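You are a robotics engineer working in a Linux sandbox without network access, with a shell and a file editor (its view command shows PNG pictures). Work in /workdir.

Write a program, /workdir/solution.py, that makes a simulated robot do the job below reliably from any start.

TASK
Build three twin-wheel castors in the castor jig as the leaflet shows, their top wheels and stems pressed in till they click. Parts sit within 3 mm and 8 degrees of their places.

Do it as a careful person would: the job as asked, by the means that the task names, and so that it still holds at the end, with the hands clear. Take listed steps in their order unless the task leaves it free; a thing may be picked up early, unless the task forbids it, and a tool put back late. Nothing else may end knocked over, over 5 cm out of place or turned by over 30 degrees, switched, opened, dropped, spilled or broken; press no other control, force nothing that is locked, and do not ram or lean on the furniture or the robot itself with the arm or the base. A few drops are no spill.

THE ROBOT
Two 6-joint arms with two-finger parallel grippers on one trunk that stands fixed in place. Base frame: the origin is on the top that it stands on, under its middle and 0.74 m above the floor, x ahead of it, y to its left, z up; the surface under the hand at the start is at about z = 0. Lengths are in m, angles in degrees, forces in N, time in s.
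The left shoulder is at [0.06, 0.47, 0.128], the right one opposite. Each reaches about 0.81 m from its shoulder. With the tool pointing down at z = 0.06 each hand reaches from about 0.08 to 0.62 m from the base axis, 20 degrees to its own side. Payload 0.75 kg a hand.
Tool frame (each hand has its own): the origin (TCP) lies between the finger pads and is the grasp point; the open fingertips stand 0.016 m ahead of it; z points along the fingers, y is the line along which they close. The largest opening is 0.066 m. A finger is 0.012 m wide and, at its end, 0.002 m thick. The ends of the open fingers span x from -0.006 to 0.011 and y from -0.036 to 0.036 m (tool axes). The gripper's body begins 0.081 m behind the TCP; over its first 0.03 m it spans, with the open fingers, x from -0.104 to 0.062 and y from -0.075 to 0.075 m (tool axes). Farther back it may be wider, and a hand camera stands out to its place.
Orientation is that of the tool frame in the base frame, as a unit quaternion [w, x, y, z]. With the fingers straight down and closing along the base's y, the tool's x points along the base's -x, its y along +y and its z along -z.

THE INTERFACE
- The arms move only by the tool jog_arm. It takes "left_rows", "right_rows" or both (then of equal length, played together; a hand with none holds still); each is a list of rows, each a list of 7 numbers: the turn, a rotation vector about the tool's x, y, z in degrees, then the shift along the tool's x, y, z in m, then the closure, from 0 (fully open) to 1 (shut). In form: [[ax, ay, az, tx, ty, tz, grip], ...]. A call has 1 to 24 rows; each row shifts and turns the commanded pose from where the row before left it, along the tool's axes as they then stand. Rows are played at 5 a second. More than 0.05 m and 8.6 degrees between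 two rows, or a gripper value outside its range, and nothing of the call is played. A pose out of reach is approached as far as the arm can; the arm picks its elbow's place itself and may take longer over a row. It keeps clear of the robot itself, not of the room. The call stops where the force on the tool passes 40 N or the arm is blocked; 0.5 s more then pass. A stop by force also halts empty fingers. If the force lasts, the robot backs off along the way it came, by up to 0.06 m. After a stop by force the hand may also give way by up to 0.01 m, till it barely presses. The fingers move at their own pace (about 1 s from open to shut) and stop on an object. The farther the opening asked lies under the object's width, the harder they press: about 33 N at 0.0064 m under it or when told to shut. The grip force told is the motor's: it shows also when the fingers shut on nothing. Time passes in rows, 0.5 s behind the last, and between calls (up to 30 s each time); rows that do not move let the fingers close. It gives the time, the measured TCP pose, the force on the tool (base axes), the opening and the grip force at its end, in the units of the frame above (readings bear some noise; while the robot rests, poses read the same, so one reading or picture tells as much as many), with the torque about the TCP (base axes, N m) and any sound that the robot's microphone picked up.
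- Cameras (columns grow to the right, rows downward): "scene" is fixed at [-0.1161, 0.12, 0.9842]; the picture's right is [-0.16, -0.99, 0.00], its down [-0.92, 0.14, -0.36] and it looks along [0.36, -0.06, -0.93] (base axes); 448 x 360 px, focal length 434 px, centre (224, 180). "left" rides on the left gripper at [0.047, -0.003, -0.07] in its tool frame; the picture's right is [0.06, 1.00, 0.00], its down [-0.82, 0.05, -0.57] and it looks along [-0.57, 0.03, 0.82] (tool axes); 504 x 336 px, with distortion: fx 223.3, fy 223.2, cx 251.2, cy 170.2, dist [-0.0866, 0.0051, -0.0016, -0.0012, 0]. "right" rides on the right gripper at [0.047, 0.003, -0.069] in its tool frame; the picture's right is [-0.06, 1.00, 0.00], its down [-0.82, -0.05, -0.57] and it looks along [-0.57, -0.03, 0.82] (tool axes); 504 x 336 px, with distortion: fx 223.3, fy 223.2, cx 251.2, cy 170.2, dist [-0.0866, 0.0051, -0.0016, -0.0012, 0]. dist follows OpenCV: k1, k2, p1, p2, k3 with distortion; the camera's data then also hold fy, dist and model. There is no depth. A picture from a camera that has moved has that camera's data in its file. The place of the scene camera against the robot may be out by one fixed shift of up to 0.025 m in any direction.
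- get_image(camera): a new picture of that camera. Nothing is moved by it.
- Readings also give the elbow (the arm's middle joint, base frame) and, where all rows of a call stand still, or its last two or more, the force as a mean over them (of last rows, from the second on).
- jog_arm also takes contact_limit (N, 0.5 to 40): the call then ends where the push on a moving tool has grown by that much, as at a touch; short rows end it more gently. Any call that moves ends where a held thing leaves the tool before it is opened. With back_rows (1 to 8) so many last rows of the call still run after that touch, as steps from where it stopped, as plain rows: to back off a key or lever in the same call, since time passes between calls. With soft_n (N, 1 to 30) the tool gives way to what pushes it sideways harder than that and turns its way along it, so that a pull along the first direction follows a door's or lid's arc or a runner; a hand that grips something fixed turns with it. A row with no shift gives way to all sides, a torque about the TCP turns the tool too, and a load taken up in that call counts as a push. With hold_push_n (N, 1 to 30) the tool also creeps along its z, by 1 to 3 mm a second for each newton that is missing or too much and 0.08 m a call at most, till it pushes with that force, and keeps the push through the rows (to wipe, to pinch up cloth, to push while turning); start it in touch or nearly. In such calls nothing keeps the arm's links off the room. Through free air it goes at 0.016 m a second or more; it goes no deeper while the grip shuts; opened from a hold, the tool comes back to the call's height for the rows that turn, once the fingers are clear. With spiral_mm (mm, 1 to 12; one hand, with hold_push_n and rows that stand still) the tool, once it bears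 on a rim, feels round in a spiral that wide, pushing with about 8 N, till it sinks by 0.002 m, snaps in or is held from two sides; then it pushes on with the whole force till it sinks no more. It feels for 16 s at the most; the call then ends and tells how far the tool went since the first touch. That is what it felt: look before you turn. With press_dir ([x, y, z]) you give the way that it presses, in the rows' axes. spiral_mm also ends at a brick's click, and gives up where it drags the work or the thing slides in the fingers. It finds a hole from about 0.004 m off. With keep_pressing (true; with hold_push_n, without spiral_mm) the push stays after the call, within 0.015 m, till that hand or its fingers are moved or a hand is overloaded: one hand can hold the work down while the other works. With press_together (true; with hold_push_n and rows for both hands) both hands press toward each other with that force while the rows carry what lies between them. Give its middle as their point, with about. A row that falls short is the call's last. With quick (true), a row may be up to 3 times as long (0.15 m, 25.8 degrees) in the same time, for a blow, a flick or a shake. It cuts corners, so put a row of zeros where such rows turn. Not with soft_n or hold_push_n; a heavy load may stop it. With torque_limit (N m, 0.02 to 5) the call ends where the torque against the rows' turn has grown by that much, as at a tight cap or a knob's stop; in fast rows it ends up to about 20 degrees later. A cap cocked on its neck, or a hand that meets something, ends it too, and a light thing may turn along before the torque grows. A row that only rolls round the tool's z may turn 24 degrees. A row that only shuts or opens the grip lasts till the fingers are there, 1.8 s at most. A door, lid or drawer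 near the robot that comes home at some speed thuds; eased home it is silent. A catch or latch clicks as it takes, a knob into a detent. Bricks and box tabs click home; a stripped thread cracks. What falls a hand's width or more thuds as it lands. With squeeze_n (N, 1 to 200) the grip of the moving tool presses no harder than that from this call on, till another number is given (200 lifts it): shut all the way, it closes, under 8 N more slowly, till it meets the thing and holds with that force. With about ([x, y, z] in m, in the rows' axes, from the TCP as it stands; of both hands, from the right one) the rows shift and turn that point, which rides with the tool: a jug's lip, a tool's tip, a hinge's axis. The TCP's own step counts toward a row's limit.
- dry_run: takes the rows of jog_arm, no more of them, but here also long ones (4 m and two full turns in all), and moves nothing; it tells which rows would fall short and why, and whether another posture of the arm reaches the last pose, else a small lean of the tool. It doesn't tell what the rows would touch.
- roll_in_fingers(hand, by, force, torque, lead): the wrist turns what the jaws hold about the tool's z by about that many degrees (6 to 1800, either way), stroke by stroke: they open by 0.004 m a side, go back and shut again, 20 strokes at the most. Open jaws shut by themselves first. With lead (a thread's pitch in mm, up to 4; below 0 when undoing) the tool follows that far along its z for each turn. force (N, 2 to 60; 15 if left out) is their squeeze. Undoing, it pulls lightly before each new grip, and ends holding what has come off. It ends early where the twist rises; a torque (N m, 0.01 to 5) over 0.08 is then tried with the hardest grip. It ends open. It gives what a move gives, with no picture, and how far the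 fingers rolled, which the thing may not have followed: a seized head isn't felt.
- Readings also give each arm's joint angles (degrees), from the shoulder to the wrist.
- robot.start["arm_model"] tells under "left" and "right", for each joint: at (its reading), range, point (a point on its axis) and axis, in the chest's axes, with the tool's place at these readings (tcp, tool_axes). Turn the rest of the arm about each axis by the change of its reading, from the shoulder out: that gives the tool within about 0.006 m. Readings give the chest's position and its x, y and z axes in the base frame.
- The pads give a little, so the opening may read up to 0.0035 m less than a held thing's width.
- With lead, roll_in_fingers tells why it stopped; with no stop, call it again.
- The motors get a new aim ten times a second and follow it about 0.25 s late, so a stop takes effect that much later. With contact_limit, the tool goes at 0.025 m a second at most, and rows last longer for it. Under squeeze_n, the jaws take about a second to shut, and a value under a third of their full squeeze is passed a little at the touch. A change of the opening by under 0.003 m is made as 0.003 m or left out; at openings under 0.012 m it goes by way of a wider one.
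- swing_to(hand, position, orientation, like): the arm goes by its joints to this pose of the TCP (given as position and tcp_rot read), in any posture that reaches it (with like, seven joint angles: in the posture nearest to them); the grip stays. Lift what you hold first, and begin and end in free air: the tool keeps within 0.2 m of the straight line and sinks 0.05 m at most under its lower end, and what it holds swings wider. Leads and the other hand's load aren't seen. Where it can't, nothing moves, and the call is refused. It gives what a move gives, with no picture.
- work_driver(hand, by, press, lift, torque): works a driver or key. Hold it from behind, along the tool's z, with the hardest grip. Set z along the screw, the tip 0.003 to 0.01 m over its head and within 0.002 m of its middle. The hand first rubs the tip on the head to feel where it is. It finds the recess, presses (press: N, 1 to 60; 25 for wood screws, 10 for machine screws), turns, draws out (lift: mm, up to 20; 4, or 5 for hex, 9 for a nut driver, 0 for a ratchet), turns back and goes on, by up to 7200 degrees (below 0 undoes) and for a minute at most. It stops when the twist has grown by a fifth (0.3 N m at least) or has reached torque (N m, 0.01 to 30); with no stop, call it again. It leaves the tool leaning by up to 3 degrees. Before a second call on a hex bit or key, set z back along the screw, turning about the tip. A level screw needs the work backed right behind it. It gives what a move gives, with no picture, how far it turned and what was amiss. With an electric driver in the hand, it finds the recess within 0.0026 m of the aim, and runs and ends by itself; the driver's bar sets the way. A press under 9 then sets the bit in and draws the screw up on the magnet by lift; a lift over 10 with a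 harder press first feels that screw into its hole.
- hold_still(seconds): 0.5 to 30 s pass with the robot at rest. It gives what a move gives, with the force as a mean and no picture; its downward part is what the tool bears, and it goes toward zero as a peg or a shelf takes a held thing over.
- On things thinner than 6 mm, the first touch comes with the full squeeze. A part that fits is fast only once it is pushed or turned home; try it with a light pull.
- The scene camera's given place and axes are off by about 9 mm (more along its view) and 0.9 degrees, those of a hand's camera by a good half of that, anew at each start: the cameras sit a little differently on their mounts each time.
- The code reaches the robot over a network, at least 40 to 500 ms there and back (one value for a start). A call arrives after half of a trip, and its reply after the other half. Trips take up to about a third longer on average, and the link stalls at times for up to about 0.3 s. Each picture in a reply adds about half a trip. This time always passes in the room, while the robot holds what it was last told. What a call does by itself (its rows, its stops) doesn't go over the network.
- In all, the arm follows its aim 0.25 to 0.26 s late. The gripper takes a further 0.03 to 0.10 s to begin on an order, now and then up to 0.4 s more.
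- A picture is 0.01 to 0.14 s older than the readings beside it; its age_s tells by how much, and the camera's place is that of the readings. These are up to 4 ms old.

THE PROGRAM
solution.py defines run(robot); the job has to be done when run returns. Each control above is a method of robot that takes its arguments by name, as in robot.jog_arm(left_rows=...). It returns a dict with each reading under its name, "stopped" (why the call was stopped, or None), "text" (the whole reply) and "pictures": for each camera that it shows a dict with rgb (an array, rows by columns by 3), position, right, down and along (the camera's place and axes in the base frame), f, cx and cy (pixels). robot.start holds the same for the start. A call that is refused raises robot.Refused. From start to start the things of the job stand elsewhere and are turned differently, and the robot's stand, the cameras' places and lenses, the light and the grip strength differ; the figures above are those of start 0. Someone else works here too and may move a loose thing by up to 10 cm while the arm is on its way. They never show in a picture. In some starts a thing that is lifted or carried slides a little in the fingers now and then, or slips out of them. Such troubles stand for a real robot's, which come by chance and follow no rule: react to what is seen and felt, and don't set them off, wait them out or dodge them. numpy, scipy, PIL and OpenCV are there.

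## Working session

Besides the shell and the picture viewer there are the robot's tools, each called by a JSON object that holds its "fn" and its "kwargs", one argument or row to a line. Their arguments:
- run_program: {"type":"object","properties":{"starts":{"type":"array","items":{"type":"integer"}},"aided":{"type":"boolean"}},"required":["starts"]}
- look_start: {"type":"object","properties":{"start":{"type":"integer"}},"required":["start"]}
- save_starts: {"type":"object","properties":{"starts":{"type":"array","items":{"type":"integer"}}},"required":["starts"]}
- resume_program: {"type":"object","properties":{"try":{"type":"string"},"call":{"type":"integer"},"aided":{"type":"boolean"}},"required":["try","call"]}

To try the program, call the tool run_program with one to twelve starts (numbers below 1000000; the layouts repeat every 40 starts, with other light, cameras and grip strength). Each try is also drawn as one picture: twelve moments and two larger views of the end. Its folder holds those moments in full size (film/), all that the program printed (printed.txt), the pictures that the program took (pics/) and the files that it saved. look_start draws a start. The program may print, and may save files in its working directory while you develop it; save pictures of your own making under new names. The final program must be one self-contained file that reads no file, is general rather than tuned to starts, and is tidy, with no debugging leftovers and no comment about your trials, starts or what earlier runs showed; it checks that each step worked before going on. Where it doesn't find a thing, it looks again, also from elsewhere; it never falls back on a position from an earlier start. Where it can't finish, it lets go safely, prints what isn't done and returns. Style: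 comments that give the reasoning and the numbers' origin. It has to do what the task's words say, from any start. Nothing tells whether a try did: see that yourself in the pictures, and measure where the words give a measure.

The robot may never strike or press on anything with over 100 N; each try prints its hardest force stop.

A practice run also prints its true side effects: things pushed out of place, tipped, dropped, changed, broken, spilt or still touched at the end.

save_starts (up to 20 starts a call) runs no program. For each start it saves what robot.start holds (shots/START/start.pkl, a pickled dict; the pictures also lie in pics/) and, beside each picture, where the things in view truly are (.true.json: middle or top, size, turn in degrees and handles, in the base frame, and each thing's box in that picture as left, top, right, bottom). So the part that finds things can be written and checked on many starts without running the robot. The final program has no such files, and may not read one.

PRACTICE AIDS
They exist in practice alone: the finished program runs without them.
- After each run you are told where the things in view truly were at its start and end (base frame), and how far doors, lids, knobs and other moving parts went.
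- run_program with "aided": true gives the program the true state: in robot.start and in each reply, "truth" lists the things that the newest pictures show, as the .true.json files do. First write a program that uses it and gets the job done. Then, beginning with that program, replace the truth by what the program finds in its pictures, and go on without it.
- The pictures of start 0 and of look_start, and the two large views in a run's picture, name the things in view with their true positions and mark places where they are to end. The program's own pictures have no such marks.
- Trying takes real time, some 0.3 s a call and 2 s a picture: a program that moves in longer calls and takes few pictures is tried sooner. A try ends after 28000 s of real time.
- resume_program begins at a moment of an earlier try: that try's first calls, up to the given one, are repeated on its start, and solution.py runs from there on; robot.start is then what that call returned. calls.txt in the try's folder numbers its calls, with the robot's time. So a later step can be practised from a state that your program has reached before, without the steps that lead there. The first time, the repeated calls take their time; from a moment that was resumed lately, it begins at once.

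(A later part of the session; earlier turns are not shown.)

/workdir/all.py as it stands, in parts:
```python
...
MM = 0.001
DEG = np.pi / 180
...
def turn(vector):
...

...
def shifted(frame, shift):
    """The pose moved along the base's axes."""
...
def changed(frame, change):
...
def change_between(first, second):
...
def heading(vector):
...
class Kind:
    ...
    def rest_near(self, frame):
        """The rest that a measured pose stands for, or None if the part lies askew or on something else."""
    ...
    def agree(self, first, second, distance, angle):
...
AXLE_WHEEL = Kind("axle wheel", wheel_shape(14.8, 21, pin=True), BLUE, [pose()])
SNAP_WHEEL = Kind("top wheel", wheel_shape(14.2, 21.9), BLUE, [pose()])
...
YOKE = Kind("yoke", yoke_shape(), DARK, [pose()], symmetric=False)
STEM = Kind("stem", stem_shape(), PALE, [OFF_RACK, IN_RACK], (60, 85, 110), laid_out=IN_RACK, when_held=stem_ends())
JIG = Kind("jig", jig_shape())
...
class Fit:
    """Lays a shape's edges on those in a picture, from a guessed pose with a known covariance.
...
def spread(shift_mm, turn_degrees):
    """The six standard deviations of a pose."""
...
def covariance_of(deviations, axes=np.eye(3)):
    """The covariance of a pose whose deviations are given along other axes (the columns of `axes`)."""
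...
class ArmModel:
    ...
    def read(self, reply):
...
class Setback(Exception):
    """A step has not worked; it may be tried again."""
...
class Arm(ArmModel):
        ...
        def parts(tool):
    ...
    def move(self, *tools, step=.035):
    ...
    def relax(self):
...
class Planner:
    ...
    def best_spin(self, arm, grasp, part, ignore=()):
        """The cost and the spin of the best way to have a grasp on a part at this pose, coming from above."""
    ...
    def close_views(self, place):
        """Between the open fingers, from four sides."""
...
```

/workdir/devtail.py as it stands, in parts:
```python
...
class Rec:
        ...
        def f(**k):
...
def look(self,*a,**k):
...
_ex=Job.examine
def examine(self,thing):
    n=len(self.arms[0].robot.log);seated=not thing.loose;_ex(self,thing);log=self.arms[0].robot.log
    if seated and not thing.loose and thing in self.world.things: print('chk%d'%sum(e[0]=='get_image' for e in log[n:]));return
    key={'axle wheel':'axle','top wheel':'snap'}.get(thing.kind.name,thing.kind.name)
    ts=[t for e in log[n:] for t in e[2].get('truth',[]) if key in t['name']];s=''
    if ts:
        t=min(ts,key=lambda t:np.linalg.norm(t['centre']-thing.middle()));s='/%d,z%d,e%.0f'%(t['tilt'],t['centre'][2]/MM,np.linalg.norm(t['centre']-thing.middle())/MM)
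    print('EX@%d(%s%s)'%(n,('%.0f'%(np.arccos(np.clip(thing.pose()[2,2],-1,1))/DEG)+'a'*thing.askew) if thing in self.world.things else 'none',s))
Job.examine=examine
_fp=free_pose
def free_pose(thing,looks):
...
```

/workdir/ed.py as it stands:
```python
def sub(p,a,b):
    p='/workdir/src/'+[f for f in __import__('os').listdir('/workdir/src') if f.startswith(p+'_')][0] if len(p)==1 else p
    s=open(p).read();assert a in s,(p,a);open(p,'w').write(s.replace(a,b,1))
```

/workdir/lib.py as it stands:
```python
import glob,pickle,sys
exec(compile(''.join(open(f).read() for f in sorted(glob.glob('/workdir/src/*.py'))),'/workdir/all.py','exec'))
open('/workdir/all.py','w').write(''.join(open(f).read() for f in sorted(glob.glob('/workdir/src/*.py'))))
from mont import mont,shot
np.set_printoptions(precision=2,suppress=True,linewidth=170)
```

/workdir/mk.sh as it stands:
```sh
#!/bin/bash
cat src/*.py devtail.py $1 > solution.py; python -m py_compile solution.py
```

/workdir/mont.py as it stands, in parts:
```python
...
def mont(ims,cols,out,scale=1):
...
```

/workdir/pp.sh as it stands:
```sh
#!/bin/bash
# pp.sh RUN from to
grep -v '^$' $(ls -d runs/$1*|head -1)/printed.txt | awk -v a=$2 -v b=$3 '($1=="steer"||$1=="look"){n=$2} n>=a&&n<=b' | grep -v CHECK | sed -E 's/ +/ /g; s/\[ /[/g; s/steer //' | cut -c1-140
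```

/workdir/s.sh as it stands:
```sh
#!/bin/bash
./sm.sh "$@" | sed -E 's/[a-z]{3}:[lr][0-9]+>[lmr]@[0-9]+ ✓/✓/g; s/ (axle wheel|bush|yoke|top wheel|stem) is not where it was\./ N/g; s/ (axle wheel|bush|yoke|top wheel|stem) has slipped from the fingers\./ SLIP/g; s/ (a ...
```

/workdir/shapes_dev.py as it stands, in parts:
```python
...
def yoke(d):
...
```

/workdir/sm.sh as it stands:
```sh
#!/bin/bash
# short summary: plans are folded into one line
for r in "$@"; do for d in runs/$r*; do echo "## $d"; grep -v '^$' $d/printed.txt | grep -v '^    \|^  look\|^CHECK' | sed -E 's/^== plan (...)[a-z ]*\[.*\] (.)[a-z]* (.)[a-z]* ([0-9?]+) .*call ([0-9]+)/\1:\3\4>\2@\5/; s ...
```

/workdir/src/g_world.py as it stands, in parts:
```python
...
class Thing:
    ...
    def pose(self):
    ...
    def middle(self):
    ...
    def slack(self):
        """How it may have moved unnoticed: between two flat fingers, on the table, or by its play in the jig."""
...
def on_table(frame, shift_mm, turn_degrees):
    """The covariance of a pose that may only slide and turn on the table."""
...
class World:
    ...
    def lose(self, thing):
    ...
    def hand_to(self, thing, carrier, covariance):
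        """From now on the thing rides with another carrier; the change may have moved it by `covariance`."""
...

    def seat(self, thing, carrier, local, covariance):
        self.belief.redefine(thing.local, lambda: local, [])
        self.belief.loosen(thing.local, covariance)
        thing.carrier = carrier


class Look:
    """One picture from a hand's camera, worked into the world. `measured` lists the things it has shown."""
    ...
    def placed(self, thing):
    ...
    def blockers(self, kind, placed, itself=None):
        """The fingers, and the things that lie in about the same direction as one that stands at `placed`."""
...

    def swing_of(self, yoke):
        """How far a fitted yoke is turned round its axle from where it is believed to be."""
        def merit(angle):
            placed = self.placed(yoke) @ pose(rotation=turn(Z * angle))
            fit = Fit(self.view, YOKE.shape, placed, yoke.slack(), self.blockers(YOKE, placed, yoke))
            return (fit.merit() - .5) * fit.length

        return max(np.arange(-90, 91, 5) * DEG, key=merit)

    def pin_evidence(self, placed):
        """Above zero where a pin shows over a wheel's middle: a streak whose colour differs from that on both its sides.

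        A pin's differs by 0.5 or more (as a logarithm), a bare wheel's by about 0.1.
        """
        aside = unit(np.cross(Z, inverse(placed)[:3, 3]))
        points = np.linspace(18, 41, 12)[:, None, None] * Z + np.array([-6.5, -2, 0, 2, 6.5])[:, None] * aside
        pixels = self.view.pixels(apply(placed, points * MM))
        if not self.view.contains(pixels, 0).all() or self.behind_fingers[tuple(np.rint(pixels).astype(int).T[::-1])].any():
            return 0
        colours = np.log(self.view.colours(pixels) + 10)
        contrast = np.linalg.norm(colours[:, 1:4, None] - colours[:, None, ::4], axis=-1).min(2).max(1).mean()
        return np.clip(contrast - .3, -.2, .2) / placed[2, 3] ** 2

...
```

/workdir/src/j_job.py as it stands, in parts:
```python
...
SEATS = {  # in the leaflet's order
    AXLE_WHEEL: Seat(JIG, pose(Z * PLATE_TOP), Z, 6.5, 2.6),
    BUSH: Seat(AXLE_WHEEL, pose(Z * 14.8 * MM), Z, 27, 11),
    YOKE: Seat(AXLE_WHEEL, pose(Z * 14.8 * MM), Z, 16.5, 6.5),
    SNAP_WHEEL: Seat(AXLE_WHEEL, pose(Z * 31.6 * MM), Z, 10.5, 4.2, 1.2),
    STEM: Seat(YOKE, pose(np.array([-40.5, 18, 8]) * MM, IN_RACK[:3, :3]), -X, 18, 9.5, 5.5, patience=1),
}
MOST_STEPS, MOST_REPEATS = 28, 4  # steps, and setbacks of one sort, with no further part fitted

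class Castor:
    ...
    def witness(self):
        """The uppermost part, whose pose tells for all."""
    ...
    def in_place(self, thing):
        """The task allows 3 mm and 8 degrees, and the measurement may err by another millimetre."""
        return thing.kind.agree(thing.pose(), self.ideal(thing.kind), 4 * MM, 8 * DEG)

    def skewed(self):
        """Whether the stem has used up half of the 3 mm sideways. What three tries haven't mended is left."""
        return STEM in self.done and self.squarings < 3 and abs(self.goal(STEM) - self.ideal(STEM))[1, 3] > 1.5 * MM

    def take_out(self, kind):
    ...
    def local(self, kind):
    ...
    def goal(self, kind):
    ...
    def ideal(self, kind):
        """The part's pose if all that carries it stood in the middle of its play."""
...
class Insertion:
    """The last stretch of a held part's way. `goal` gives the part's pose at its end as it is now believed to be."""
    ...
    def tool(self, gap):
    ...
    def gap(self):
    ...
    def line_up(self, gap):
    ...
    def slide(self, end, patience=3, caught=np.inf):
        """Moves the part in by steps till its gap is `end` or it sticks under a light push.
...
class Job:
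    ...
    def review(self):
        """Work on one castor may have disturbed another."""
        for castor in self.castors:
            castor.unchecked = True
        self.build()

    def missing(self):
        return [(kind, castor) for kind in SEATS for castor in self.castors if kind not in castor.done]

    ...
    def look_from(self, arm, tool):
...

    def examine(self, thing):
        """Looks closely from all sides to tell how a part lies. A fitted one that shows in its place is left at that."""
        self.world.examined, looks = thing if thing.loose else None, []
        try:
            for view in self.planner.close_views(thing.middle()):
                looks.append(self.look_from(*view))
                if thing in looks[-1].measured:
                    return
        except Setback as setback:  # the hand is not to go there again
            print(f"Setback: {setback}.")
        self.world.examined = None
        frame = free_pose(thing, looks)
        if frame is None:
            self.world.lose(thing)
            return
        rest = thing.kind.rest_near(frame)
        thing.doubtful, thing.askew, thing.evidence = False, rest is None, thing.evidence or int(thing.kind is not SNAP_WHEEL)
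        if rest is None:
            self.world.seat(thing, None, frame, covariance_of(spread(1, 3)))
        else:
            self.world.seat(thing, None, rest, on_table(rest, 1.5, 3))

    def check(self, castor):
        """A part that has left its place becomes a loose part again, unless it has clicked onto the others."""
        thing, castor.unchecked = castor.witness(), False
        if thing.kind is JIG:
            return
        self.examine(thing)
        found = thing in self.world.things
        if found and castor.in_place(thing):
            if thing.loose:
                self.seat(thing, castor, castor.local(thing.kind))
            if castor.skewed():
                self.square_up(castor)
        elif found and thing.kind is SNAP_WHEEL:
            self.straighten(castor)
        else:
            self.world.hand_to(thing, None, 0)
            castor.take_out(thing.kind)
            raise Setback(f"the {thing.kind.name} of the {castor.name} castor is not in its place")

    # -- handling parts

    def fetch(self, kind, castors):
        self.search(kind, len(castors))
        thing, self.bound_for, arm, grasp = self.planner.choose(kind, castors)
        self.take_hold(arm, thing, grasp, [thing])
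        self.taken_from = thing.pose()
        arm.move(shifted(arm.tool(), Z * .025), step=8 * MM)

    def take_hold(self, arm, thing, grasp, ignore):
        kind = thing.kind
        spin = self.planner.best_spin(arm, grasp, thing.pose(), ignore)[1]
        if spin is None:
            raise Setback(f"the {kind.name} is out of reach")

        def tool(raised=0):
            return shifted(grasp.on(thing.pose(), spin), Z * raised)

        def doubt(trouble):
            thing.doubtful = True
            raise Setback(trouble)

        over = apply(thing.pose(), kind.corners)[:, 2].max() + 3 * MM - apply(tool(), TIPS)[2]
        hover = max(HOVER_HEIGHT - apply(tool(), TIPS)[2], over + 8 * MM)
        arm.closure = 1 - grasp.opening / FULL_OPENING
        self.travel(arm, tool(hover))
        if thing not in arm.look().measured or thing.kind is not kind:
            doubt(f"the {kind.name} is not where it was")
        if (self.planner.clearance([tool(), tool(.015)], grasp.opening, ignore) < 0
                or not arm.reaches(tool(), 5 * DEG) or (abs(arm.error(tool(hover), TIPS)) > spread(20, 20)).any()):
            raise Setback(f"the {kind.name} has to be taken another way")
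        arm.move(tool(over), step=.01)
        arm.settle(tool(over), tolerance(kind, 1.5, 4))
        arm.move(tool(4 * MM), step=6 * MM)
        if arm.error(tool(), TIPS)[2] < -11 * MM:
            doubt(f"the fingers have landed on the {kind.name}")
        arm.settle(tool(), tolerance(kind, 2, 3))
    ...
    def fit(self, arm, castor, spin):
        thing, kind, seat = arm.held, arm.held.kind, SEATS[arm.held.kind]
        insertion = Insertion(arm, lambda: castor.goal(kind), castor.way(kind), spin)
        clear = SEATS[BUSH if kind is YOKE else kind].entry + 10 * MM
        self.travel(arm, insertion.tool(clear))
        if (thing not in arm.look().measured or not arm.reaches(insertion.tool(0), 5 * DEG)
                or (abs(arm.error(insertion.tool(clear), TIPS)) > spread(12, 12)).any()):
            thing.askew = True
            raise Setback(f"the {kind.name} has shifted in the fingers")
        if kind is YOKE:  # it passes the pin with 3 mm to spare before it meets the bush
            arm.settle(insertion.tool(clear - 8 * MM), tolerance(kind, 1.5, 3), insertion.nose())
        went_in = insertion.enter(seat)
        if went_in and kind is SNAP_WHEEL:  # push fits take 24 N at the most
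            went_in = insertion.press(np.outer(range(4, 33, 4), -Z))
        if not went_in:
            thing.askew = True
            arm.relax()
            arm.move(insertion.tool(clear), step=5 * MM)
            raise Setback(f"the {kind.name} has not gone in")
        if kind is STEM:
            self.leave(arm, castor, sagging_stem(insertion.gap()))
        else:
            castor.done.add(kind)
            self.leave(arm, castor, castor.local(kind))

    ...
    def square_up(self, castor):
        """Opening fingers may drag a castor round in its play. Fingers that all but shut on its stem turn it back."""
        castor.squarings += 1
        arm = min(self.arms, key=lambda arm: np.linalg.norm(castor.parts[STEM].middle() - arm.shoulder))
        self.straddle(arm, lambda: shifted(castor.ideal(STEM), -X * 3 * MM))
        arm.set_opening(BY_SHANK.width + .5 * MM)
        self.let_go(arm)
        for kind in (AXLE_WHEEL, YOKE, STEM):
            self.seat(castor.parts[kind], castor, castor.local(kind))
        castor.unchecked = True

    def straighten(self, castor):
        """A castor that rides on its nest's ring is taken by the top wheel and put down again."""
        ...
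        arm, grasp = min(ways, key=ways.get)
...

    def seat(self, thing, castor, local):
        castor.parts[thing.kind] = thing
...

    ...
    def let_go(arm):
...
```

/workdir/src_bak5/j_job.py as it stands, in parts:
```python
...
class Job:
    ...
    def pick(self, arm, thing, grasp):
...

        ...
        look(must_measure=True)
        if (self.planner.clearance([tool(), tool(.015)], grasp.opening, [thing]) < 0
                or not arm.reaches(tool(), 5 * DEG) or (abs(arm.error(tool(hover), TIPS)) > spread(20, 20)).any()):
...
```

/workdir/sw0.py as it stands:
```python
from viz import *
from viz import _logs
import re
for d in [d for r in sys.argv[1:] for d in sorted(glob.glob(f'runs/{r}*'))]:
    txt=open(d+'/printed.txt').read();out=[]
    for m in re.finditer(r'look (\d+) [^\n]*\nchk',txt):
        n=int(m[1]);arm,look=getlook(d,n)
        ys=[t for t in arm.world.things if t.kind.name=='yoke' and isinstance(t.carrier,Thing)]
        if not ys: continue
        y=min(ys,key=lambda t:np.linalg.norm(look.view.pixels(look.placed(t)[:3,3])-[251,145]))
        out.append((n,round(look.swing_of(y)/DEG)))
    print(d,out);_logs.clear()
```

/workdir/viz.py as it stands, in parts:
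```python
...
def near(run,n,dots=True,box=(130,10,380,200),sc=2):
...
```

```bash
cd /workdir && python - <<'EOF'
from ed import sub
s=open('src/j_job.py').read()
a=s.index('    def examine(self, thing):');b=s.index('    # -- handling parts')
s=s[:a]+'''    def examine(self, thing):
        """Looks closely from all sides to tell how a part lies. A fitted one that shows in its place is left at that."""
        self.world.examined, looks = thing if thing.loose else None, []
        try:
            for view in self.planner.close_views(thing.middle()):
                looks.append(self.look_from(*view))
                if thing in looks[-1].measured:
                    return looks
        except Setback as setback:  # the hand is not to go there again
            print(f"Setback: {setback}.")
        self.world.examined = None
        self.world.relocate(thing, free_pose(thing, looks))
        return looks

    def check(self, castor):
        """A part that has left its place becomes a loose part again, unless it has clicked onto the others."""
        thing, castor.unchecked = castor.witness(), False
        if thing.kind is JIG:
            return
        looks = self.examine(thing)
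        found = thing in self.world.things
        if found and castor.in_place(thing):
            if thing.loose:
                self.seat(thing, castor, castor.local(thing.kind))
            swing = looks[0].swing_of(castor.parts[YOKE]) if thing.kind is SNAP_WHEEL else 0
            if abs(swing) > MOST_TURN:
                self.seat(castor.parts[YOKE], castor, changed(castor.parts[YOKE].local.value, np.r_[0 * Z, swing * Z]))
                self.straighten(castor, YOKE, 13 * MM)  # over the posts
            elif castor.skewed():
                self.square_up(castor)
        elif found and thing.kind is SNAP_WHEEL:
            self.straighten(castor, SNAP_WHEEL, 4 * MM)
        else:
            self.world.hand_to(thing, None, 0)
            castor.take_out(thing.kind)
            raise Setback(f"the {thing.kind.name} of the {castor.name} castor is not in its place")

'''+s[b:]
a=s.index('    def straighten(self, castor):');b=s.index('    def seat(self, thing, castor, local):')
s=s[:a]+'''    def straighten(self, castor, kind, lift):
        """A castor that rides on its nest's ring, or whose yoke has jumped a post, is lifted by a part and put down anew."""
        thing, castor.unchecked = castor.parts[kind], True
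        ways = self.planner.ways(kind, thing.pose(), [thing])
        arm, grasp = min(ways, key=ways.get)
        self.take_hold(arm, thing, grasp)
        spin = kind.symmetric * (heading(thing.pose()[:3, 0]) - heading(self.world.jig.pose()[:3, 0]))
        insertion = Insertion(arm, lambda: castor.ideal(kind), Z, spin)
        try:
            arm.move(shifted(arm.tool(), Z * max(0, lift - insertion.gap())), insertion.tool(lift), step=3 * MM)
            insertion.line_up(lift)
            insertion.slide(0)
        finally:
            self.let_go(arm)
            self.seat_anew(castor)

    def seat_anew(self, castor):
        for kind in filter(castor.done.__contains__, SEATS):
            self.seat(castor.parts[kind], castor, castor.local(kind))

'''+s[b:]
open('src/j_job.py','w').write(s)
sub('j','''            self.let_go(arm)
            self.seat_anew(castor)
''','''            self.seat_anew(castor)
            self.let_go(arm)
''')
sub('j','''        for kind in filter(castor.done.__contains__, SEATS):
            self.seat(castor.parts[kind], castor, castor.local(kind))
''','''        castor.unchecked = True
        for kind in SEATS:
            if kind in castor.done:
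                self.seat(castor.parts[kind], castor, castor.local(kind))
''')
sub('j','''        self.let_go(arm)
        for kind in (AXLE_WHEEL, YOKE, STEM):
            self.seat(castor.parts[kind], castor, castor.local(kind))
        castor.unchecked = True
''','''        self.seat_anew(castor)
        self.let_go(arm)
''')
sub('j','self.take_hold(arm, thing, grasp, [thing])','self.take_hold(arm, thing, grasp)')
sub('j','''    def take_hold(self, arm, thing, grasp, ignore):
        kind = thing.kind
        spin = self.planner.best_spin(arm, grasp, thing.pose(), ignore)[1]''','''    def take_hold(self, arm, thing, grasp):
        kind = thing.kind
        spin = self.planner.best_spin(arm, grasp, thing.pose(), [thing])[1]''')
sub('j','[tool(), tool(.015)], grasp.opening, ignore)','[tool(), tool(.015)], grasp.opening, [thing])')
sub('j','''        if not went_in:
            thing.askew = True''','''        if went_in and kind is STEM:  # a nose that has missed the socket shoves the light castor aside unfelt
            went_in = abs(arm.look().swing_of(castor.parts[YOKE])) < MOST_TURN
        if not went_in:
            thing.askew = True''')
sub('j','''MOST_STEPS, MOST_REPEATS =''','''MOST_SHIFT, MOST_TURN = 3 * MM, 8 * DEG  # of a fitted part, as the task allows
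MOST_STEPS, MOST_REPEATS =''')
sub('j','''        """The task allows 3 mm and 8 degrees, and the measurement may err by another millimetre."""
        return thing.kind.agree(thing.pose(), self.ideal(thing.kind), 4 * MM, 8 * DEG)''','''        """The measurement may err by a millimetre."""
        return thing.kind.agree(thing.pose(), self.ideal(thing.kind), MOST_SHIFT + MM, MOST_TURN)''')
sub('j','''        """Whether the stem has used up half of the 3 mm sideways. What three tries haven't mended is left."""
        return STEM in self.done and self.squarings < 3 and abs(self.goal(STEM) - self.ideal(STEM))[1, 3] > 1.5 * MM''','''        """Whether the stem has used up half of what it may lie to one side. What three nudges haven't mended is left."""
        return STEM in self.done and self.squarings < 3 and abs(self.goal(STEM) - self.ideal(STEM))[1, 3] > MOST_SHIFT / 2''')
sub('g','''    def seat(self, thing, carrier, local, covariance):''','''    def relocate(self, thing, frame):
        """A part has been found anew at this pose, or (None) not at all."""
        if frame is None:
            self.lose(thing)
            return
        rest = thing.kind.rest_near(frame)
        thing.doubtful, thing.askew, thing.evidence = False, rest is None, thing.evidence or int(thing.kind is not SNAP_WHEEL)
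        if rest is None:
            self.seat(thing, None, frame, covariance_of(spread(1, 3)))
        else:
            self.seat(thing, None, rest, on_table(rest, 1.5, 3))

    def seat(self, thing, carrier, local, covariance):''')
sub('devtail.py','seated=not thing.loose;_ex(self,thing);','seated=not thing.loose;res=_ex(self,thing);')
sub('devtail.py',"for e in log[n:]));return\n","for e in log[n:]));return res\n")
sub('devtail.py',"else 'none',s))\n","else 'none',s));return res\n")
open('devtail.py','a').write('''
_sw=Look.swing_of
def swing_of(self,yoke):
    a=_sw(self,yoke);f=self.fit(yoke)[0]
    ts=[t for t in self.arm.robot.log[self.n][2].get('truth',[]) if 'yoke' in t['name']]
    t=min(ts,key=lambda t:np.linalg.norm(t['centre']-yoke.middle())) if ts else dict(yaw=0,tilt=0)
    print('    '*bool(abs(a)<.01)+'SW@%d(%.0f/%d,%d m%d s%.2f l%d)'%(self.n,a/DEG,t['yaw']+90,t['tilt'],yoke in self.measured,f.support,f.length));return a
Look.swing_of=swing_of
_str=Job.straighten
def straighten(self,castor,kind,lift): print('STR-'+kind.name[:4]);_str(self,castor,kind,lift)
Job.straighten=straighten
''')
EOF
cat > sw.py <<'EOF'
_en=Insertion.enter;_cnt=[0];_rng=np.random.default_rng(int(time.time()*1000)%100000)
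def enter(self,seat):
    if self.thing.kind is STEM:
        _cnt[0]+=1
        if _cnt[0] in (1,3,5):
            a=_rng.uniform(0,2*np.pi);self.aside=4.5*MM*np.array([0,np.cos(a),np.sin(a)]);print('INJ%d'%(a/DEG))
            self.line_up(seat.entry+3*MM);self.slide(seat.free_till,4)
            if self.gap()<seat.sure: self.aside=0*X;return True
            self.arm.relax();self.arm.move(self.tool(seat.entry+4*MM),step=5*MM);self.arm.look()
    return _en(self,seat)
Insertion.enter=enter
EOF
sed -i 's/arm,look=getlook(d,n)/look=relook(d,n);arm=look.arm/' sw0.py; ./mk.sh "f1.py sw.py"; time python sw0.py 036 034 028
```

```text
runs/036_start1004 [(418, 0), (433, 0), (548, 0), (550, 0), (552, 0)]
runs/036_start1011 [(456, 0), (573, 0), (575, 0), (577, 0)]
runs/036_start1044 [(514, 0), (516, 0), (518, 0)]
runs/036_start1051 [(512, 0), (514, 0), (516, 0)]
runs/036_start1084 [(501, 0), (503, 0), (505, 0)]
runs/036_start1124 [(426, 0), (510, 0), (582, 0), (584, 0), (586, 0)]
runs/034_start46 [(477, 5), (557, 5), (569, 0), (628, 0), (631, 0), (633, 0)]
runs/034_start49 [(525, 5), (614, 0), (616, 0), (626, 0), (629, 5)]
runs/034_start50 [(575, 0), (619, 0), (645, 0), (658, 0), (660, 0), (663, 0), (665, 0)]
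runs/034_start51 [(584, 0), (628, 0), (653, 0), (655, 5), (657, 0)]
runs/034_start52 [(471, 0), (481, 0), (535, 0), (681, -5), (684, 0), (699, 0), (701, 0)]
runs/034_start53 [(573, 0), (584, 0), (586, -5), (589, 0), (591, 0)]
runs/028_start44 [(547, 0), (549, 5), (551, 0)]
runs/028_start47 [(550, 0), (553, 0), (555, 0)]
runs/028_start48 [(476, 0), (479, 10), (481, 0)]
runs/028_start54 [(431, 0), (456, 0), (458, 0), (460, 0)]
runs/028_start58 [(497, 0), (499, 5), (501, 0)]
runs/028_start59 [(390, -5), (479, 10)]
runs/028_start60 []
runs/028_start71 [(430, 0), (531, 5), (533, -5), (535, 0)]
runs/028_start72 [(386, 0), (484, 5), (486, 0), (489, 0)]
runs/028_start73 [(388, 0), (488, 0), (491, 0), (493, 5)]
runs/028_start74 [(511, -5), (513, -5), (515, 0), (517, 0)]
runs/028_start78 [(413, -5), (508, 0), (511, 0), (513, 0)]
real	1m19.345s
user	1m18.139s
sys	0m1.230s
```

```bash
cd /workdir && python - <<'EOF'
s=open('src/g_world.py').read()
a=s.index('    def swing_of(self, yoke):');b=s.index('    def pin_evidence(self, placed):')
s=s[:a]+'''    def swing_of(self, yoke):
        """How far a fitted yoke is turned round its axle from where it is believed to be."""
        guesses = [self.placed(yoke) @ pose(rotation=turn(Z * angle * DEG)) for angle in range(-90, 91, 6)]
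        fits = [Fit(self.view, YOKE.shape, guess, yoke.slack(), self.blockers(YOKE, guess, yoke)) for guess in guesses]
        best = max(fits, key=lambda fit: (fit.merit() - .5) * fit.length)  # outline that is met, less outline that isn't
        return change_between(self.placed(yoke), best.placed)[5]

'''+s[b:]
open('src/g_world.py','w').write(s)
EOF
sed -i "s/bool(abs(a)<.01)/bool(abs(a)<.05 and abs(t['yaw']+90)<4 and t['tilt']<4)/" devtail.py; ./mk.sh "f1.py sw.py"; python sw0.py 034 028 | tr -d ' ' | cut -c6-
```

```text
034_start46[(477,2),(557,0),(569,1),(628,-1),(631,0),(633,1)]
034_start49[(525,3),(614,0),(616,1),(626,0),(629,2)]
034_start50[(575,-1),(619,0),(645,2),(658,1),(660,0),(663,-1),(665,0)]
034_start51[(584,0),(628,0),(653,0),(655,1),(657,0)]
034_start52[(471,1),(481,0),(535,-2),(681,0),(684,1),(699,0),(701,0)]
034_start53[(573,2),(584,1),(586,1),(589,0),(591,0)]
028_start44[(547,0),(549,1),(551,0)]
028_start47[(550,1),(553,-1),(555,0)]
028_start48[(476,1),(479,1),(481,1)]
028_start54[(431,1),(456,0),(458,1),(460,2)]
028_start58[(497,1),(499,0),(501,0)]
028_start59[(390,0),(479,0)]
028_start60[]
028_start71[(430,0),(531,2),(533,-2),(535,1)]
028_start72[(386,0),(484,2),(486,0),(489,0)]
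028_start73[(388,0),(488,0),(491,0),(493,2)]
028_start74[(511,-3),(513,-1),(515,0),(517,0)]
028_start78[(413,0),(508,-1),(511,0),(513,0)]
```

{"fn": "run_program", "kwargs": {
  "starts": [55,56,57,61,62,63],
  "aided": true
}}

```text
start 55: the program ran to its end; ended at 1098 s after 620 calls; force stops 0; side effects: none; picture: runs/037_start55/film.png
truly, at the start (base frame, m): axle wheel middle [0.154, 0.182, 0.021], turned -174.0 degrees; brass bush middle [0.296, -0.155, 0.008], turned -92.0 degrees; castor yoke middle [0.259, 0.189, 0.008], turned -125.0 degrees; axle wheel middle [0.389, 0.068, 0.021], turned -89.0 degrees; brass bush middle [0.204, 0.061, 0.008], turned 14.0 degrees; castor yoke middle [0.272, 0.341, 0.008], turned -89.0 degrees; axle wheel middle [0.142, 0.36, 0.021], turned -86.0 degrees; brass bush middle [0.429, 0.22, 0.008], turned -162.0 degrees; castor yoke middle [0.355, 0.342, 0.008], turned -108.0 degrees; snap wheel middle [0.416, -0.071, 0.008], turned 115.0 degrees; castor stem middle [0.237, -0.215, 0.021], turned -90.0 degrees; snap wheel middle [0.495, -0.265, 0.008], turned 8.0 degrees; castor stem middle [0.237, -0.261, 0.021], turned -90.0 degrees; snap wheel middle [0.045, -0.252, 0.008], turned 94.0 degrees; castor stem middle [0.237, -0.306, 0.021], turned -90.0 degrees; leaflet middle [0.6, 0.034, 0.133], turned -90.0 degrees
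truly, at the end (base frame, m): axle wheel middle [0.306, -0.085, 0.033], turned -176.0 degrees; castor yoke middle [0.294, -0.085, 0.035], turned -90.0 degrees; axle wheel middle [0.305, 0.0, 0.033], turned -90.0 degrees; castor yoke middle [0.293, 0.085, 0.035], turned -90.0 degrees; axle wheel middle [0.306, 0.085, 0.033], turned -79.0 degrees; castor yoke middle [0.292, 0.001, 0.035], turned -90.0 degrees; snap wheel middle [0.306, 0.085, 0.052], turned 151.0 degrees; castor stem middle [0.265, 0.103, 0.034], turned -95.0 degrees; snap wheel middle [0.306, -0.085, 0.052], turned 82.0 degrees; castor stem middle [0.264, 0.019, 0.034], turned -90.0 degrees; snap wheel middle [0.305, 0.0, 0.052], turned 63.0 degrees; castor stem middle [0.266, -0.066, 0.034], turned -90.0 degrees

start 56: the program ran to its end; ended at 1217 s after 644 calls; force stops 0; side effects: none; picture: runs/037_start56/film.png
truly, at the start (base frame, m): axle wheel middle [0.237, 0.18, 0.021], turned -20.0 degrees; brass bush middle [0.39, 0.166, 0.008], turned 49.0 degrees; castor yoke middle [0.379, 0.096, 0.008], turned -117.0 degrees; axle wheel middle [0.222, 0.484, 0.021], turned 94.0 degrees; castor yoke middle [0.345, 0.225, 0.008], turned -81.0 degrees; axle wheel middle [0.123, 0.217, 0.021], turned -18.0 degrees; brass bush middle [0.202, 0.252, 0.008], turned -10.0 degrees; castor yoke middle [0.395, 0.404, 0.008], turned -52.0 degrees; snap wheel middle [0.212, -0.395, 0.008], turned 50.0 degrees; castor stem middle [0.237, -0.214, 0.021], turned -90.0 degrees; snap wheel middle [0.298, -0.364, 0.008], turned -148.0 degrees; castor stem middle [0.237, -0.261, 0.021], turned -90.0 degrees; snap wheel middle [0.405, -0.119, 0.008], turned -115.0 degrees;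 castor stem middle [0.237, -0.306, 0.021], turned -90.0 degrees; leaflet middle [0.567, -0.112, 0.133], turned -91.0 degrees
truly, at the end (base frame, m): axle wheel middle [0.306, -0.085, 0.033], turned -38.0 degrees; castor yoke middle [0.293, -0.086, 0.035], turned -90.0 degrees; axle wheel middle [0.306, 0.0, 0.033], turned 34.0 degrees; castor yoke middle [0.292, 0.083, 0.035], turned -87.0 degrees; axle wheel middle [0.305, 0.085, 0.033], turned -1.0 degrees; castor yoke middle [0.293, -0.001, 0.035], turned -91.0 degrees; snap wheel middle [0.306, -0.085, 0.052], turned 78.0 degrees; castor stem middle [0.265, -0.067, 0.034], turned -90.0 degrees; snap wheel middle [0.306, 0.0, 0.052], turned -117.0 degrees; castor stem middle [0.265, 0.018, 0.034], turned -90.0 degrees; snap wheel middle [0.305, 0.085, 0.052], turned -114.0 degrees; castor stem middle [0.38, 0.022, 0.008], turned 72.0 degrees

start 57: the program ran to its end; ended at 1167 s after 700 calls; force stops 0; side effects: none; picture: runs/037_start57/film.png
truly, at the start (base frame, m): axle wheel middle [0.182, -0.101, 0.021], turned 99.0 degrees; brass bush middle [0.251, 0.306, 0.008], turned 159.0 degrees; castor yoke middle [0.423, 0.139, 0.008], turned -100.0 degrees; axle wheel middle [0.529, 0.258, 0.021], turned 20.0 degrees; brass bush middle [0.462, 0.237, 0.008], turned 57.0 degrees; castor yoke middle [0.391, 0.247, 0.008], turned -109.0 degrees; axle wheel middle [0.282, 0.187, 0.021], turned 48.0 degrees; brass bush middle [0.383, 0.003, 0.008], turned -24.0 degrees; castor yoke middle [0.3, 0.387, 0.008], turned -112.0 degrees; snap wheel middle [0.219, 0.046, 0.008], turned -177.0 degrees; castor stem middle [0.237, -0.215, 0.021], turned -90.0 degrees; snap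 wheel middle [0.38, -0.112, 0.008], turned 173.0 degrees; castor stem middle [0.237, -0.261, 0.021], turned -90.0 degrees; snap wheel middle [0.252, -0.397, 0.008], turned -37.0 degrees; castor stem middle [0.237, -0.306, 0.021], turned -90.0 degrees; leaflet middle [0.533, -0.123, 0.133], turned -86.0 degrees
truly, at the end (base frame, m): axle wheel middle [0.306, -0.085, 0.033], turned 84.0 degrees; castor yoke middle [0.293, -0.085, 0.035], turned -91.0 degrees; axle wheel middle [0.305, 0.0, 0.033], turned -8.0 degrees; castor yoke middle [0.293, 0.001, 0.035], turned -90.0 degrees; axle wheel middle [0.305, 0.085, 0.033], turned 80.0 degrees; castor yoke middle [0.291, 0.084, 0.035], turned -86.0 degrees; snap wheel middle [0.305, 0.085, 0.052], turned -175.0 degrees; castor stem middle [0.266, -0.067, 0.034], turned -91.0 degrees; snap wheel middle [0.306, -0.085, 0.052], turned 67.0 degrees; castor stem middle [0.265, 0.019, 0.034], turned -90.0 degrees; snap wheel middle [0.305, 0.0, 0.052], turned -4.0 degrees; castor stem middle [0.213, -0.079, 0.008], turned -59.0 degrees

start 61: the program ran to its end; ended at 978 s after 620 calls; force stops 0; side effects: none; picture: runs/037_start61/film.png
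truly, at the start (base frame, m): axle wheel middle [0.183, -0.105, 0.021], turned 97.0 degrees; brass bush middle [0.358, -0.035, 0.008], turned -58.0 degrees; castor yoke middle [0.263, 0.083, 0.008], turned -116.0 degrees; brass bush middle [0.493, 0.35, 0.008], turned 170.0 degrees; castor yoke middle [0.358, 0.072, 0.008], turned -69.0 degrees; axle wheel middle [0.533, 0.247, 0.021], turned -157.0 degrees; brass bush middle [0.099, -0.011, 0.008], turned -63.0 degrees; castor yoke middle [0.343, 0.272, 0.008], turned -69.0 degrees; snap wheel middle [0.36, -0.299, 0.008], turned -153.0 degrees; castor stem middle [0.237, -0.315, 0.021], turned -90.0 degrees; snap wheel middle [0.38, -0.186, 0.008], turned 161.0 degrees; castor stem middle [0.237, -0.361, 0.021], turned -90.0 degrees; snap wheel middle [0.345, -0.393, 0.008], turned 156.0 degrees; castor stem middle [0.237, -0.406, 0.021], turned -90.0 degrees; leaflet middle [0.586, -0.082, 0.133], turned -92.0 degrees
truly, at the end (base frame, m): axle wheel middle [0.306, -0.185, 0.033], turned 87.0 degrees; castor yoke middle [0.294, -0.186, 0.035], turned -88.0 degrees; axle wheel middle [0.306, -0.015, 0.033], turned 14.0 degrees; castor yoke middle [0.293, -0.1, 0.035], turned -90.0 degrees; axle wheel middle [0.306, -0.1, 0.033], turned 139.0 degrees; castor yoke middle [0.293, -0.016, 0.035], turned -90.0 degrees; snap wheel middle [0.306, -0.1, 0.052], turned -135.0 degrees; castor stem middle [0.265, -0.082, 0.034], turned -91.0 degrees; snap wheel middle [0.306, -0.015, 0.052], turned -154.0 degrees; castor stem middle [0.265, -0.169, 0.034], turned -87.0 degrees; snap wheel middle [0.306, -0.185, 0.052], turned -154.0 degrees; castor stem middle [0.265, 0.002, 0.034], turned -89.0 degrees

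start 62: the program ran to its end; ended at 1851 s after 1133 calls; force stops 0; side effects: none; picture: runs/037_start62/film.png
truly, at the start (base frame, m): axle wheel middle [0.148, 0.124, 0.021], turned 2.0 degrees; brass bush middle [0.247, -0.14, 0.008], turned -175.0 degrees; castor yoke middle [0.367, 0.109, 0.008], turned -109.0 degrees; axle wheel middle [0.244, 0.109, 0.021], turned 112.0 degrees; castor yoke middle [0.353, 0.203, 0.008], turned -104.0 degrees; axle wheel middle [0.488, 0.289, 0.021], turned -72.0 degrees; castor yoke middle [0.295, 0.338, 0.008], turned -116.0 degrees; snap wheel middle [0.393, -0.003, 0.008], turned -12.0 degrees; castor stem middle [0.237, -0.315, 0.021], turned -90.0 degrees; snap wheel middle [0.371, -0.129, 0.008], turned -90.0 degrees; castor stem middle [0.237, -0.361, 0.021], turned -90.0 degrees; snap wheel middle [0.159, -0.581, 0.008], turned -148.0 degrees; castor stem middle [0.237, -0.406, 0.021], turned -90.0 degrees; leaflet middle [0.591, -0.084, 0.133], turned -93.0 degrees
truly, at the end (base frame, m): axle wheel middle [0.305, -0.101, 0.033], turned -12.0 degrees; castor yoke middle [0.293, -0.185, 0.035], turned -91.0 degrees; axle wheel middle [0.306, -0.185, 0.033], turned 110.0 degrees; castor yoke middle [0.295, -0.095, 0.035], turned -121.0 degrees; axle wheel middle [0.306, -0.015, 0.033], turned -111.0 degrees; castor yoke middle [0.293, -0.015, 0.035], turned -89.0 degrees; snap wheel middle [0.306, -0.015, 0.052], turned 7.0 degrees; castor stem middle [0.266, -0.166, 0.034], turned -91.0 degrees; snap wheel middle [0.306, -0.185, 0.052], turned -17.0 degrees; castor stem middle [0.377, -0.255, 0.008], turned -53.0 degrees; snap wheel middle [0.305, -0.101, 0.052], turned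 -42.0 degrees; castor stem middle [0.265, 0.002, 0.034], turned -88.0 degrees

start 63: the program ran to its end; ended at 1395 s after 649 calls; force stops 0; side effects: none; picture: runs/037_start63/film.png
truly, at the start (base frame, m): axle wheel middle [0.155, 0.285, 0.021], turned -160.0 degrees; castor yoke middle [0.379, 0.086, 0.008], turned -81.0 degrees; axle wheel middle [0.307, 0.218, 0.021], turned -89.0 degrees; brass bush middle [0.374, 0.333, 0.008], turned 14.0 degrees; castor yoke middle [0.257, 0.094, 0.008], turned -98.0 degrees; axle wheel middle [0.186, 0.194, 0.021], turned 162.0 degrees; castor yoke middle [0.495, 0.261, 0.008], turned -121.0 degrees; snap wheel middle [0.375, -0.03, 0.008], turned -150.0 degrees; castor stem middle [0.237, -0.315, 0.021], turned -90.0 degrees; snap wheel middle [0.384, -0.355, 0.008], turned -165.0 degrees; castor stem middle [0.237, -0.361, 0.021], turned -90.0 degrees; snap wheel middle [0.509, -0.418, 0.008], turned 40.0 degrees; castor stem middle [0.237, -0.406, 0.021], turned -90.0 degrees; leaflet middle [0.604, -0.035, 0.133], turned -93.0 degrees
truly, at the end (base frame, m): axle wheel middle [0.305, -0.015, 0.033], turned -161.0 degrees; castor yoke middle [0.293, -0.016, 0.035], turned -90.0 degrees; axle wheel middle [0.306, -0.1, 0.033], turned -90.0 degrees; brass bush middle [0.305, -0.015, 0.035], turned -17.0 degrees; castor yoke middle [0.293, -0.1, 0.035], turned -92.0 degrees; axle wheel middle [0.306, -0.185, 0.033], turned 84.0 degrees; brass bush middle [0.306, -0.1, 0.035], turned -156.0 degrees; castor yoke middle [0.294, -0.186, 0.035], turned -89.0 degrees; snap wheel middle [0.306, -0.1, 0.052], turned -93.0 degrees; castor stem middle [0.335, -0.276, 0.008], turned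 -55.0 degrees; snap wheel middle [0.305, -0.015, 0.052], turned -120.0 degrees; castor stem middle [0.257, -0.081, 0.032], turned -94.0 degrees; snap wheel middle [0.306, -0.185, 0.052], turned 85.0 degrees; castor stem middle [0.265, -0.168, 0.034], turned -88.0 degrees
```

```bash
cd /workdir && W=1500 ./s.sh 037; python end.py 037
```

```text
## runs/037_start55
axl:l0>m@39 miss8 ✓✓chk1 ✓bus:l0>l@110 miss27 ✓✓✓✓✓✓✓✓✓ste:r0>r@346 INJ4 SW@365(-0/-5,90 m1 s1.00 l42) ✓chk1 SW@395(0/0,91 m1 s0.98 l79) ste:r0>m@396 SW@421(-0/-2,90 m1 s1.00 l42) ✓ste:r0>l@450 INJ203 SW@472(-90/-17,90 m0 s0.00 l0) stem has not gone in. T@475 chk1 SW@484(-16/-16,90 m0 s0.28 l71) STR-yoke chk1 SW@502(-2/0,90 m1 s0.91 l71) EX@503(83/97,z8,e3) ste:r1>l@514 SW@534(-90/-2,92 m0 s0.00 l0) stem has not gone in. T@537 chk1 SW@547(-2/0,90 m1 s0.91 l70) EX@548(83/97,z8,e3) ste:r1>l@558 INJ66 SW@584(1/-4,88 m0 s0.23 l28) ✓chk1 SW@614(0/0,91 m1 s0.91 l71) chk1 SW@616(-0/0,91 m1 s0.98 l72) chk1 SW@619(-0/0,91 m1 s0.93 l76) 
## runs/037_start56
✓✓✓✓✓✓✓✓yok:l1>r@201 T@213 ✓✓✓✓ste:r0>r@326 INJ96 SW@345(-90/0,87 m0 s0.00 l0) stem has not gone in. T@348 chk1 SW@356(0/2,90 m1 s0.92 l69) EX@357(83/97,z8,e3) ste:r0>m@366 SW@382(-2/-2,90 m1 s1.00 l28) ✓ste:r0>r@418 INJ73 SW@435(-1/-3,87 m1 s1.00 l24) chk1 SW@441(0/-3,92 m1 s1.00 l68) ✓ste:r1>l@468 SW@493(-90/-2,91 m0 s0.00 l0) stem has not gone in. T@496 chk1 SW@505(-1/2,90 m1 s0.86 l68) EX@506(83/97,z8,e4) ste:r1>l@517 INJ98 SW@538(-90/1,87 m0 s0.00 l0) stem has not gone in. T@541 chk1 SW@551(1/4,90 m1 s0.85 l63) EX@552(83/97,z8,e4) ste:r1>l@562 SW@581(-90/1,91 m0 s0.00 l0) stem has not gone in. T@584 chk1 SW@595(-0/3,90 m1 s0.88 l69) EX@596(83/97,z8,e4) ste:r1>l@606 SW@632(-90/1,91 m0 s0.00 l0) stem has not gone in. GIVING UP the work does not get on T@635 Not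 done: the stem of the left castor. 
## runs/037_start57
✓✓✓✓✓✓yok:l0>l@163 miss17 ✓✓yok:l27>r@218 T@230 yok:r0>r@240 miss11 ✓✓✓✓EX@349(none/90,z21,e404) ste:r0>r@358 INJ67 SW@377(-1/-5,87 m1 s1.00 l35) ✓chk1 SW@408(-0/-1,91 m1 s0.92 l75) ste:r0>m@409 SW@425(-0/-3,90 m1 s1.00 l40) ✓ste:r0>l@463 INJ118 SW@485(-90/-22,90 m0 s0.00 l0) stem has not gone in. T@488 chk1 SW@498(-24/-22,90 m0 s0.21 l70) STR-yoke chk1 SW@519(-2/1,90 m1 s0.85 l66) EX@520(83/97,z8,e1) ste:r1>l@530 miss17 SW@552(-84/-2,90 m0 s0.00 l0) stem has not gone in. T@555 chk1 SW@566(-1/1,90 m1 s0.91 l67) EX@567(83/97,z8,e1) ste:r1>l@577 INJ295 miss12 miss13 SW@621(-90/-27,90 m0 s0.00 l0) stem has not gone in. T@624 chk1 SW@634(-26/-27,90 m0 s0.21 l71) STR-yoke chk1 SW@655(-1/1,90 m1 s0.92 l71) EX@656(83/97,z8,e1) ste:r1>l@666 SW@689(-90/1,92 m0 s0.00 l0) stem has not gone in. GIVING UP the work does not get on T@692 Not done: the stem of the left castor. 
## runs/037_start61
✓✓✓✓✓✓✓✓✓✓✓✓ste:r0>r@317 INJ153 SW@340(-90/-23,88 m0 s0.00 l0) stem has not gone in. T@343 chk1 STR-top  N chk1 STR-top  N chk1 STR-top  N chk1 STR-top  chk1 SW@392(-26/-24,90 m0 s0.35 l78) STR-yoke chk1 SW@409(-1/0,90 m1 s0.93 l77) EX@410(83/97,z8,e13) ste:r0>m@419 SW@442(-2/-4,91 m1 s1.00 l33) ✓chk1 SW@475(2/-1,91 m1 s0.83 l83) chk1 SW@489(-0/0,91 m1 s0.93 l79) ste:r0>r@490 INJ275 miss13 SW@519(-0/-5,90 m1 s1.00 l38) ✓ste:r1>l@552 SW@578(-1/-3,90 m1 s1.00 l24) ✓chk1 SW@615(1/0,91 m1 s0.93 l77) chk1 SW@617(0/0,91 m1 s0.93 l79) chk1 SW@619(1/2,91 m1 s0.91 l66) 
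## runs/037_start62
✓axl:r2>m@62 miss4 ✓✓✓✓✓✓yok:l0>r@230 T@241 ✓yok:l0>m@273 T@283 ✓EX@351(0/0,z8,e3) ✓✓✓ste:r0>r@439 INJ250 SW@462(-39/-30,90 m0 s0.00 l24) stem has not gone in. T@465 chk1 SW@474(-31/-30,90 m0 s0.12 l79) STR-yoke chk1 SW@491(-0/0,90 m1 s0.93 l80) EX@492(83/97,z8,e2) ste:r0>r@501 SW@517(-1/-1,90 m1 s1.00 l36) ✓ste:r0>m@547 INJ302 miss11 miss13 miss13 miss15 miss16 miss20 miss18 miss13 stem has not gone in. T@643 chk1 SW@652(-1/-25,90 m1 s1.00 l54) EX@653(90/90,z21,e2) ste:r0>l@662 SW@680(-2/-2,92 m1 s1.00 l45) ✓chk1 SW@716(2/0,92 m1 s0.87 l81) chk1 SW@731(1/1,91 m1 s0.93 l79) ste:r1>m@732 INJ349 miss14 miss23 miss17 miss16 miss17 miss16 miss16 miss17 miss17 stem has not gone in. T@849 chk1 SW@858(-1/-33,90 m1 s1.00 l60) EX@859(83/97,z8,e2) ste:r1>m@868 miss17 miss17 miss17 miss19 miss18 miss17 miss18 miss19 stem has not gone in. T@936 chk1 SW@945(0/-32,90 m1 s1.00 l59) EX@946(83/97,z8,e3) ste:r1>m@955 miss18 miss18 miss18 miss18 miss17 miss17 miss17 miss17 stem has not gone in. T@1036 chk1 SW@1045(1/-31,90 m1 s1.00 l56) EX@1046(83/97,z8,e3) ste:r1>m@1055 miss18 miss18 miss18 miss19 miss18 miss18 miss18 miss19 stem has not gone in. GIVING UP the work does not get on T@1126 Not done: the stem of the middle castor. 
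## runs/037_start63
✓✓axl:l0>r@63 T@72 ✓✓✓✓✓yok:r23>m@201 yoke has shifted in the fingers. T@214 chk1 EX@224(0/90,z8,e7) ✓yok:l2>r@255 T@265 yok:r0>r@273 N EX@279(0/90,z8,e6) ✓✓✓✓ste:r0>r@390 INJ93 SW@406(-1/-3,87 m1 s1.00 l30) ✓ste:r0>m@437 miss15 SW@458(-60/1,90 m0 s0.00 l0) stem has not gone in. T@461 chk1 SW@470(0/2,90 m1 s0.93 l78) EX@471(83/97,z8,e9) ste:r0>m@480 INJ172 SW@500(-90/-18,87 m0 s0.00 l0) stem has not gone in. T@503 chk1 SW@512(-20/-18,90 m0 s0.19 l71) STR-yoke chk1 SW@533(-1/0,90 m1 s0.93 l78) EX@534(83/97,z8,e9) ste:r1>m@543 SLIP EX@555(83/97,z8,e9) ste:r1>m@564 SW@585(-42/-1,90 m0 s0.00 l0) stem has not gone in. T@588 chk1 SW@597(0/2,90 m1 s0.92 l74) EX@598(83/97,z8,e9) ste:r1>m@607 INJ108 SW@628(2/-3,87 m0 s0.00 l0) chk1 STR-top  N chk1 STR-top  N chk1 STR-top  N chk1 STR-top  N GIVING UP the work does not get on Not done: the stem of the left castor. Not done: the stem of the middle castor. 
037_start55 14 stem [0.4, -0.0, 0.0] -5 1; stem [-0.6, 1.0, 0.0] 0 2
037_start56 12 yoke [-0.6, -2.0, 0.0] 3 0; stem [115.4, 4.0, -26.0] 162 7
037_start57 15 yoke [-1.6, -1.0, 0.0] 4 0; stem [-51.6, -12.0, -26.0] 31 7
037_start61 15 
037_start62 12 yoke [2.4, 5.0, 0.0] -31 0; stem [112.4, -88.0, -26.0] 37 7
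037_start63 14 yoke [0.4, 0.0, 0.0] -2 2; stem [70.4, -109.0, -26.0] 35 7; stem [-7.6, 1.0, -2.0] -4 10
```

```bash
cd /workdir && cat > v7.py <<'EOF'
from viz import *
ims=[]
for r,n in [(55,421),(55,472),(55,534),(55,584),(56,345),(56,493),(57,485),(57,621),(61,340),(62,462),(63,500),(63,628)]:
    ims.append(near('037_start%d'%r,n,box=(170,100,340,300),sc=2))
mont(ims,4,'v/a.png')
EOF
python v7.py; ./pp.sh 037_start63 622 650
```

```text
 622 [0.6 0.6 -0.2 -0.5 -0.6 -0.2] 34 push 0 [-1.6, -3.6, -0.7] z 38.9 x 262.8 
 623 [-1.5 1.3 0.2 0.3 -0.3 0.4] 0345 push 0 [-3.8, -3.2, 0.4] z 39.3 x 266.8 
 624 [-5. 1.5 -0.4 0.3 -0.3 0.4] 0134 push 0 [-7.3, -7.8, 0.5] z 38.7 x 267.3 
 625 [-4.7 1.9 -0.7 -0.3 0.1 0.7] 012345 push 1 [-9.3, -8.7, 0.3] z 38.4 x 268.1 
 626 [-5.1 2. -0.4 -0.3 0.1 0.8] 012345 push 3 [-5.3, 0.8, -4.1] z 38.7 x 268.5 
 627 [5.5 0.7 1.7 0.7 -0.8 -0.3] 012345 push 4 [-1.6, 1.8, -4.0] z 40.8 x 279.5 
 look 628 right ji le to* st* held [0. -0. -0. 0. -0. -0.1] 14.5
SW@628(2/-3,87 m0 s0.00 l0)
 look 632 right ji le to* yo* yo* 
 look 634 right ji le to* yo* yo* to* st* to* 
chk1
STR-top 
 look 636 right ji le yo* to* 
Setback: the top wheel is not where it was.
 look 638 right ji le to* yo* yo* to* st* to* 
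chk1
STR-top 
 look 640 right ji le yo* to* 
Setback: the top wheel is not where it was.
 look 642 right ji le to* yo* yo* to* st* to* yo* 
chk1
STR-top 
 look 644 right ji le yo* to* 
Setback: the top wheel is not where it was.
 look 646 right ji le to* yo* yo* to* st* to* yo* 
chk1
STR-top 
 look 648 right ji le yo* to* 
Setback: the top wheel is not where it was.
GIVING UP the work does not get on
Not done: the stem of the left castor.
Not done: the stem of the middle castor.
```

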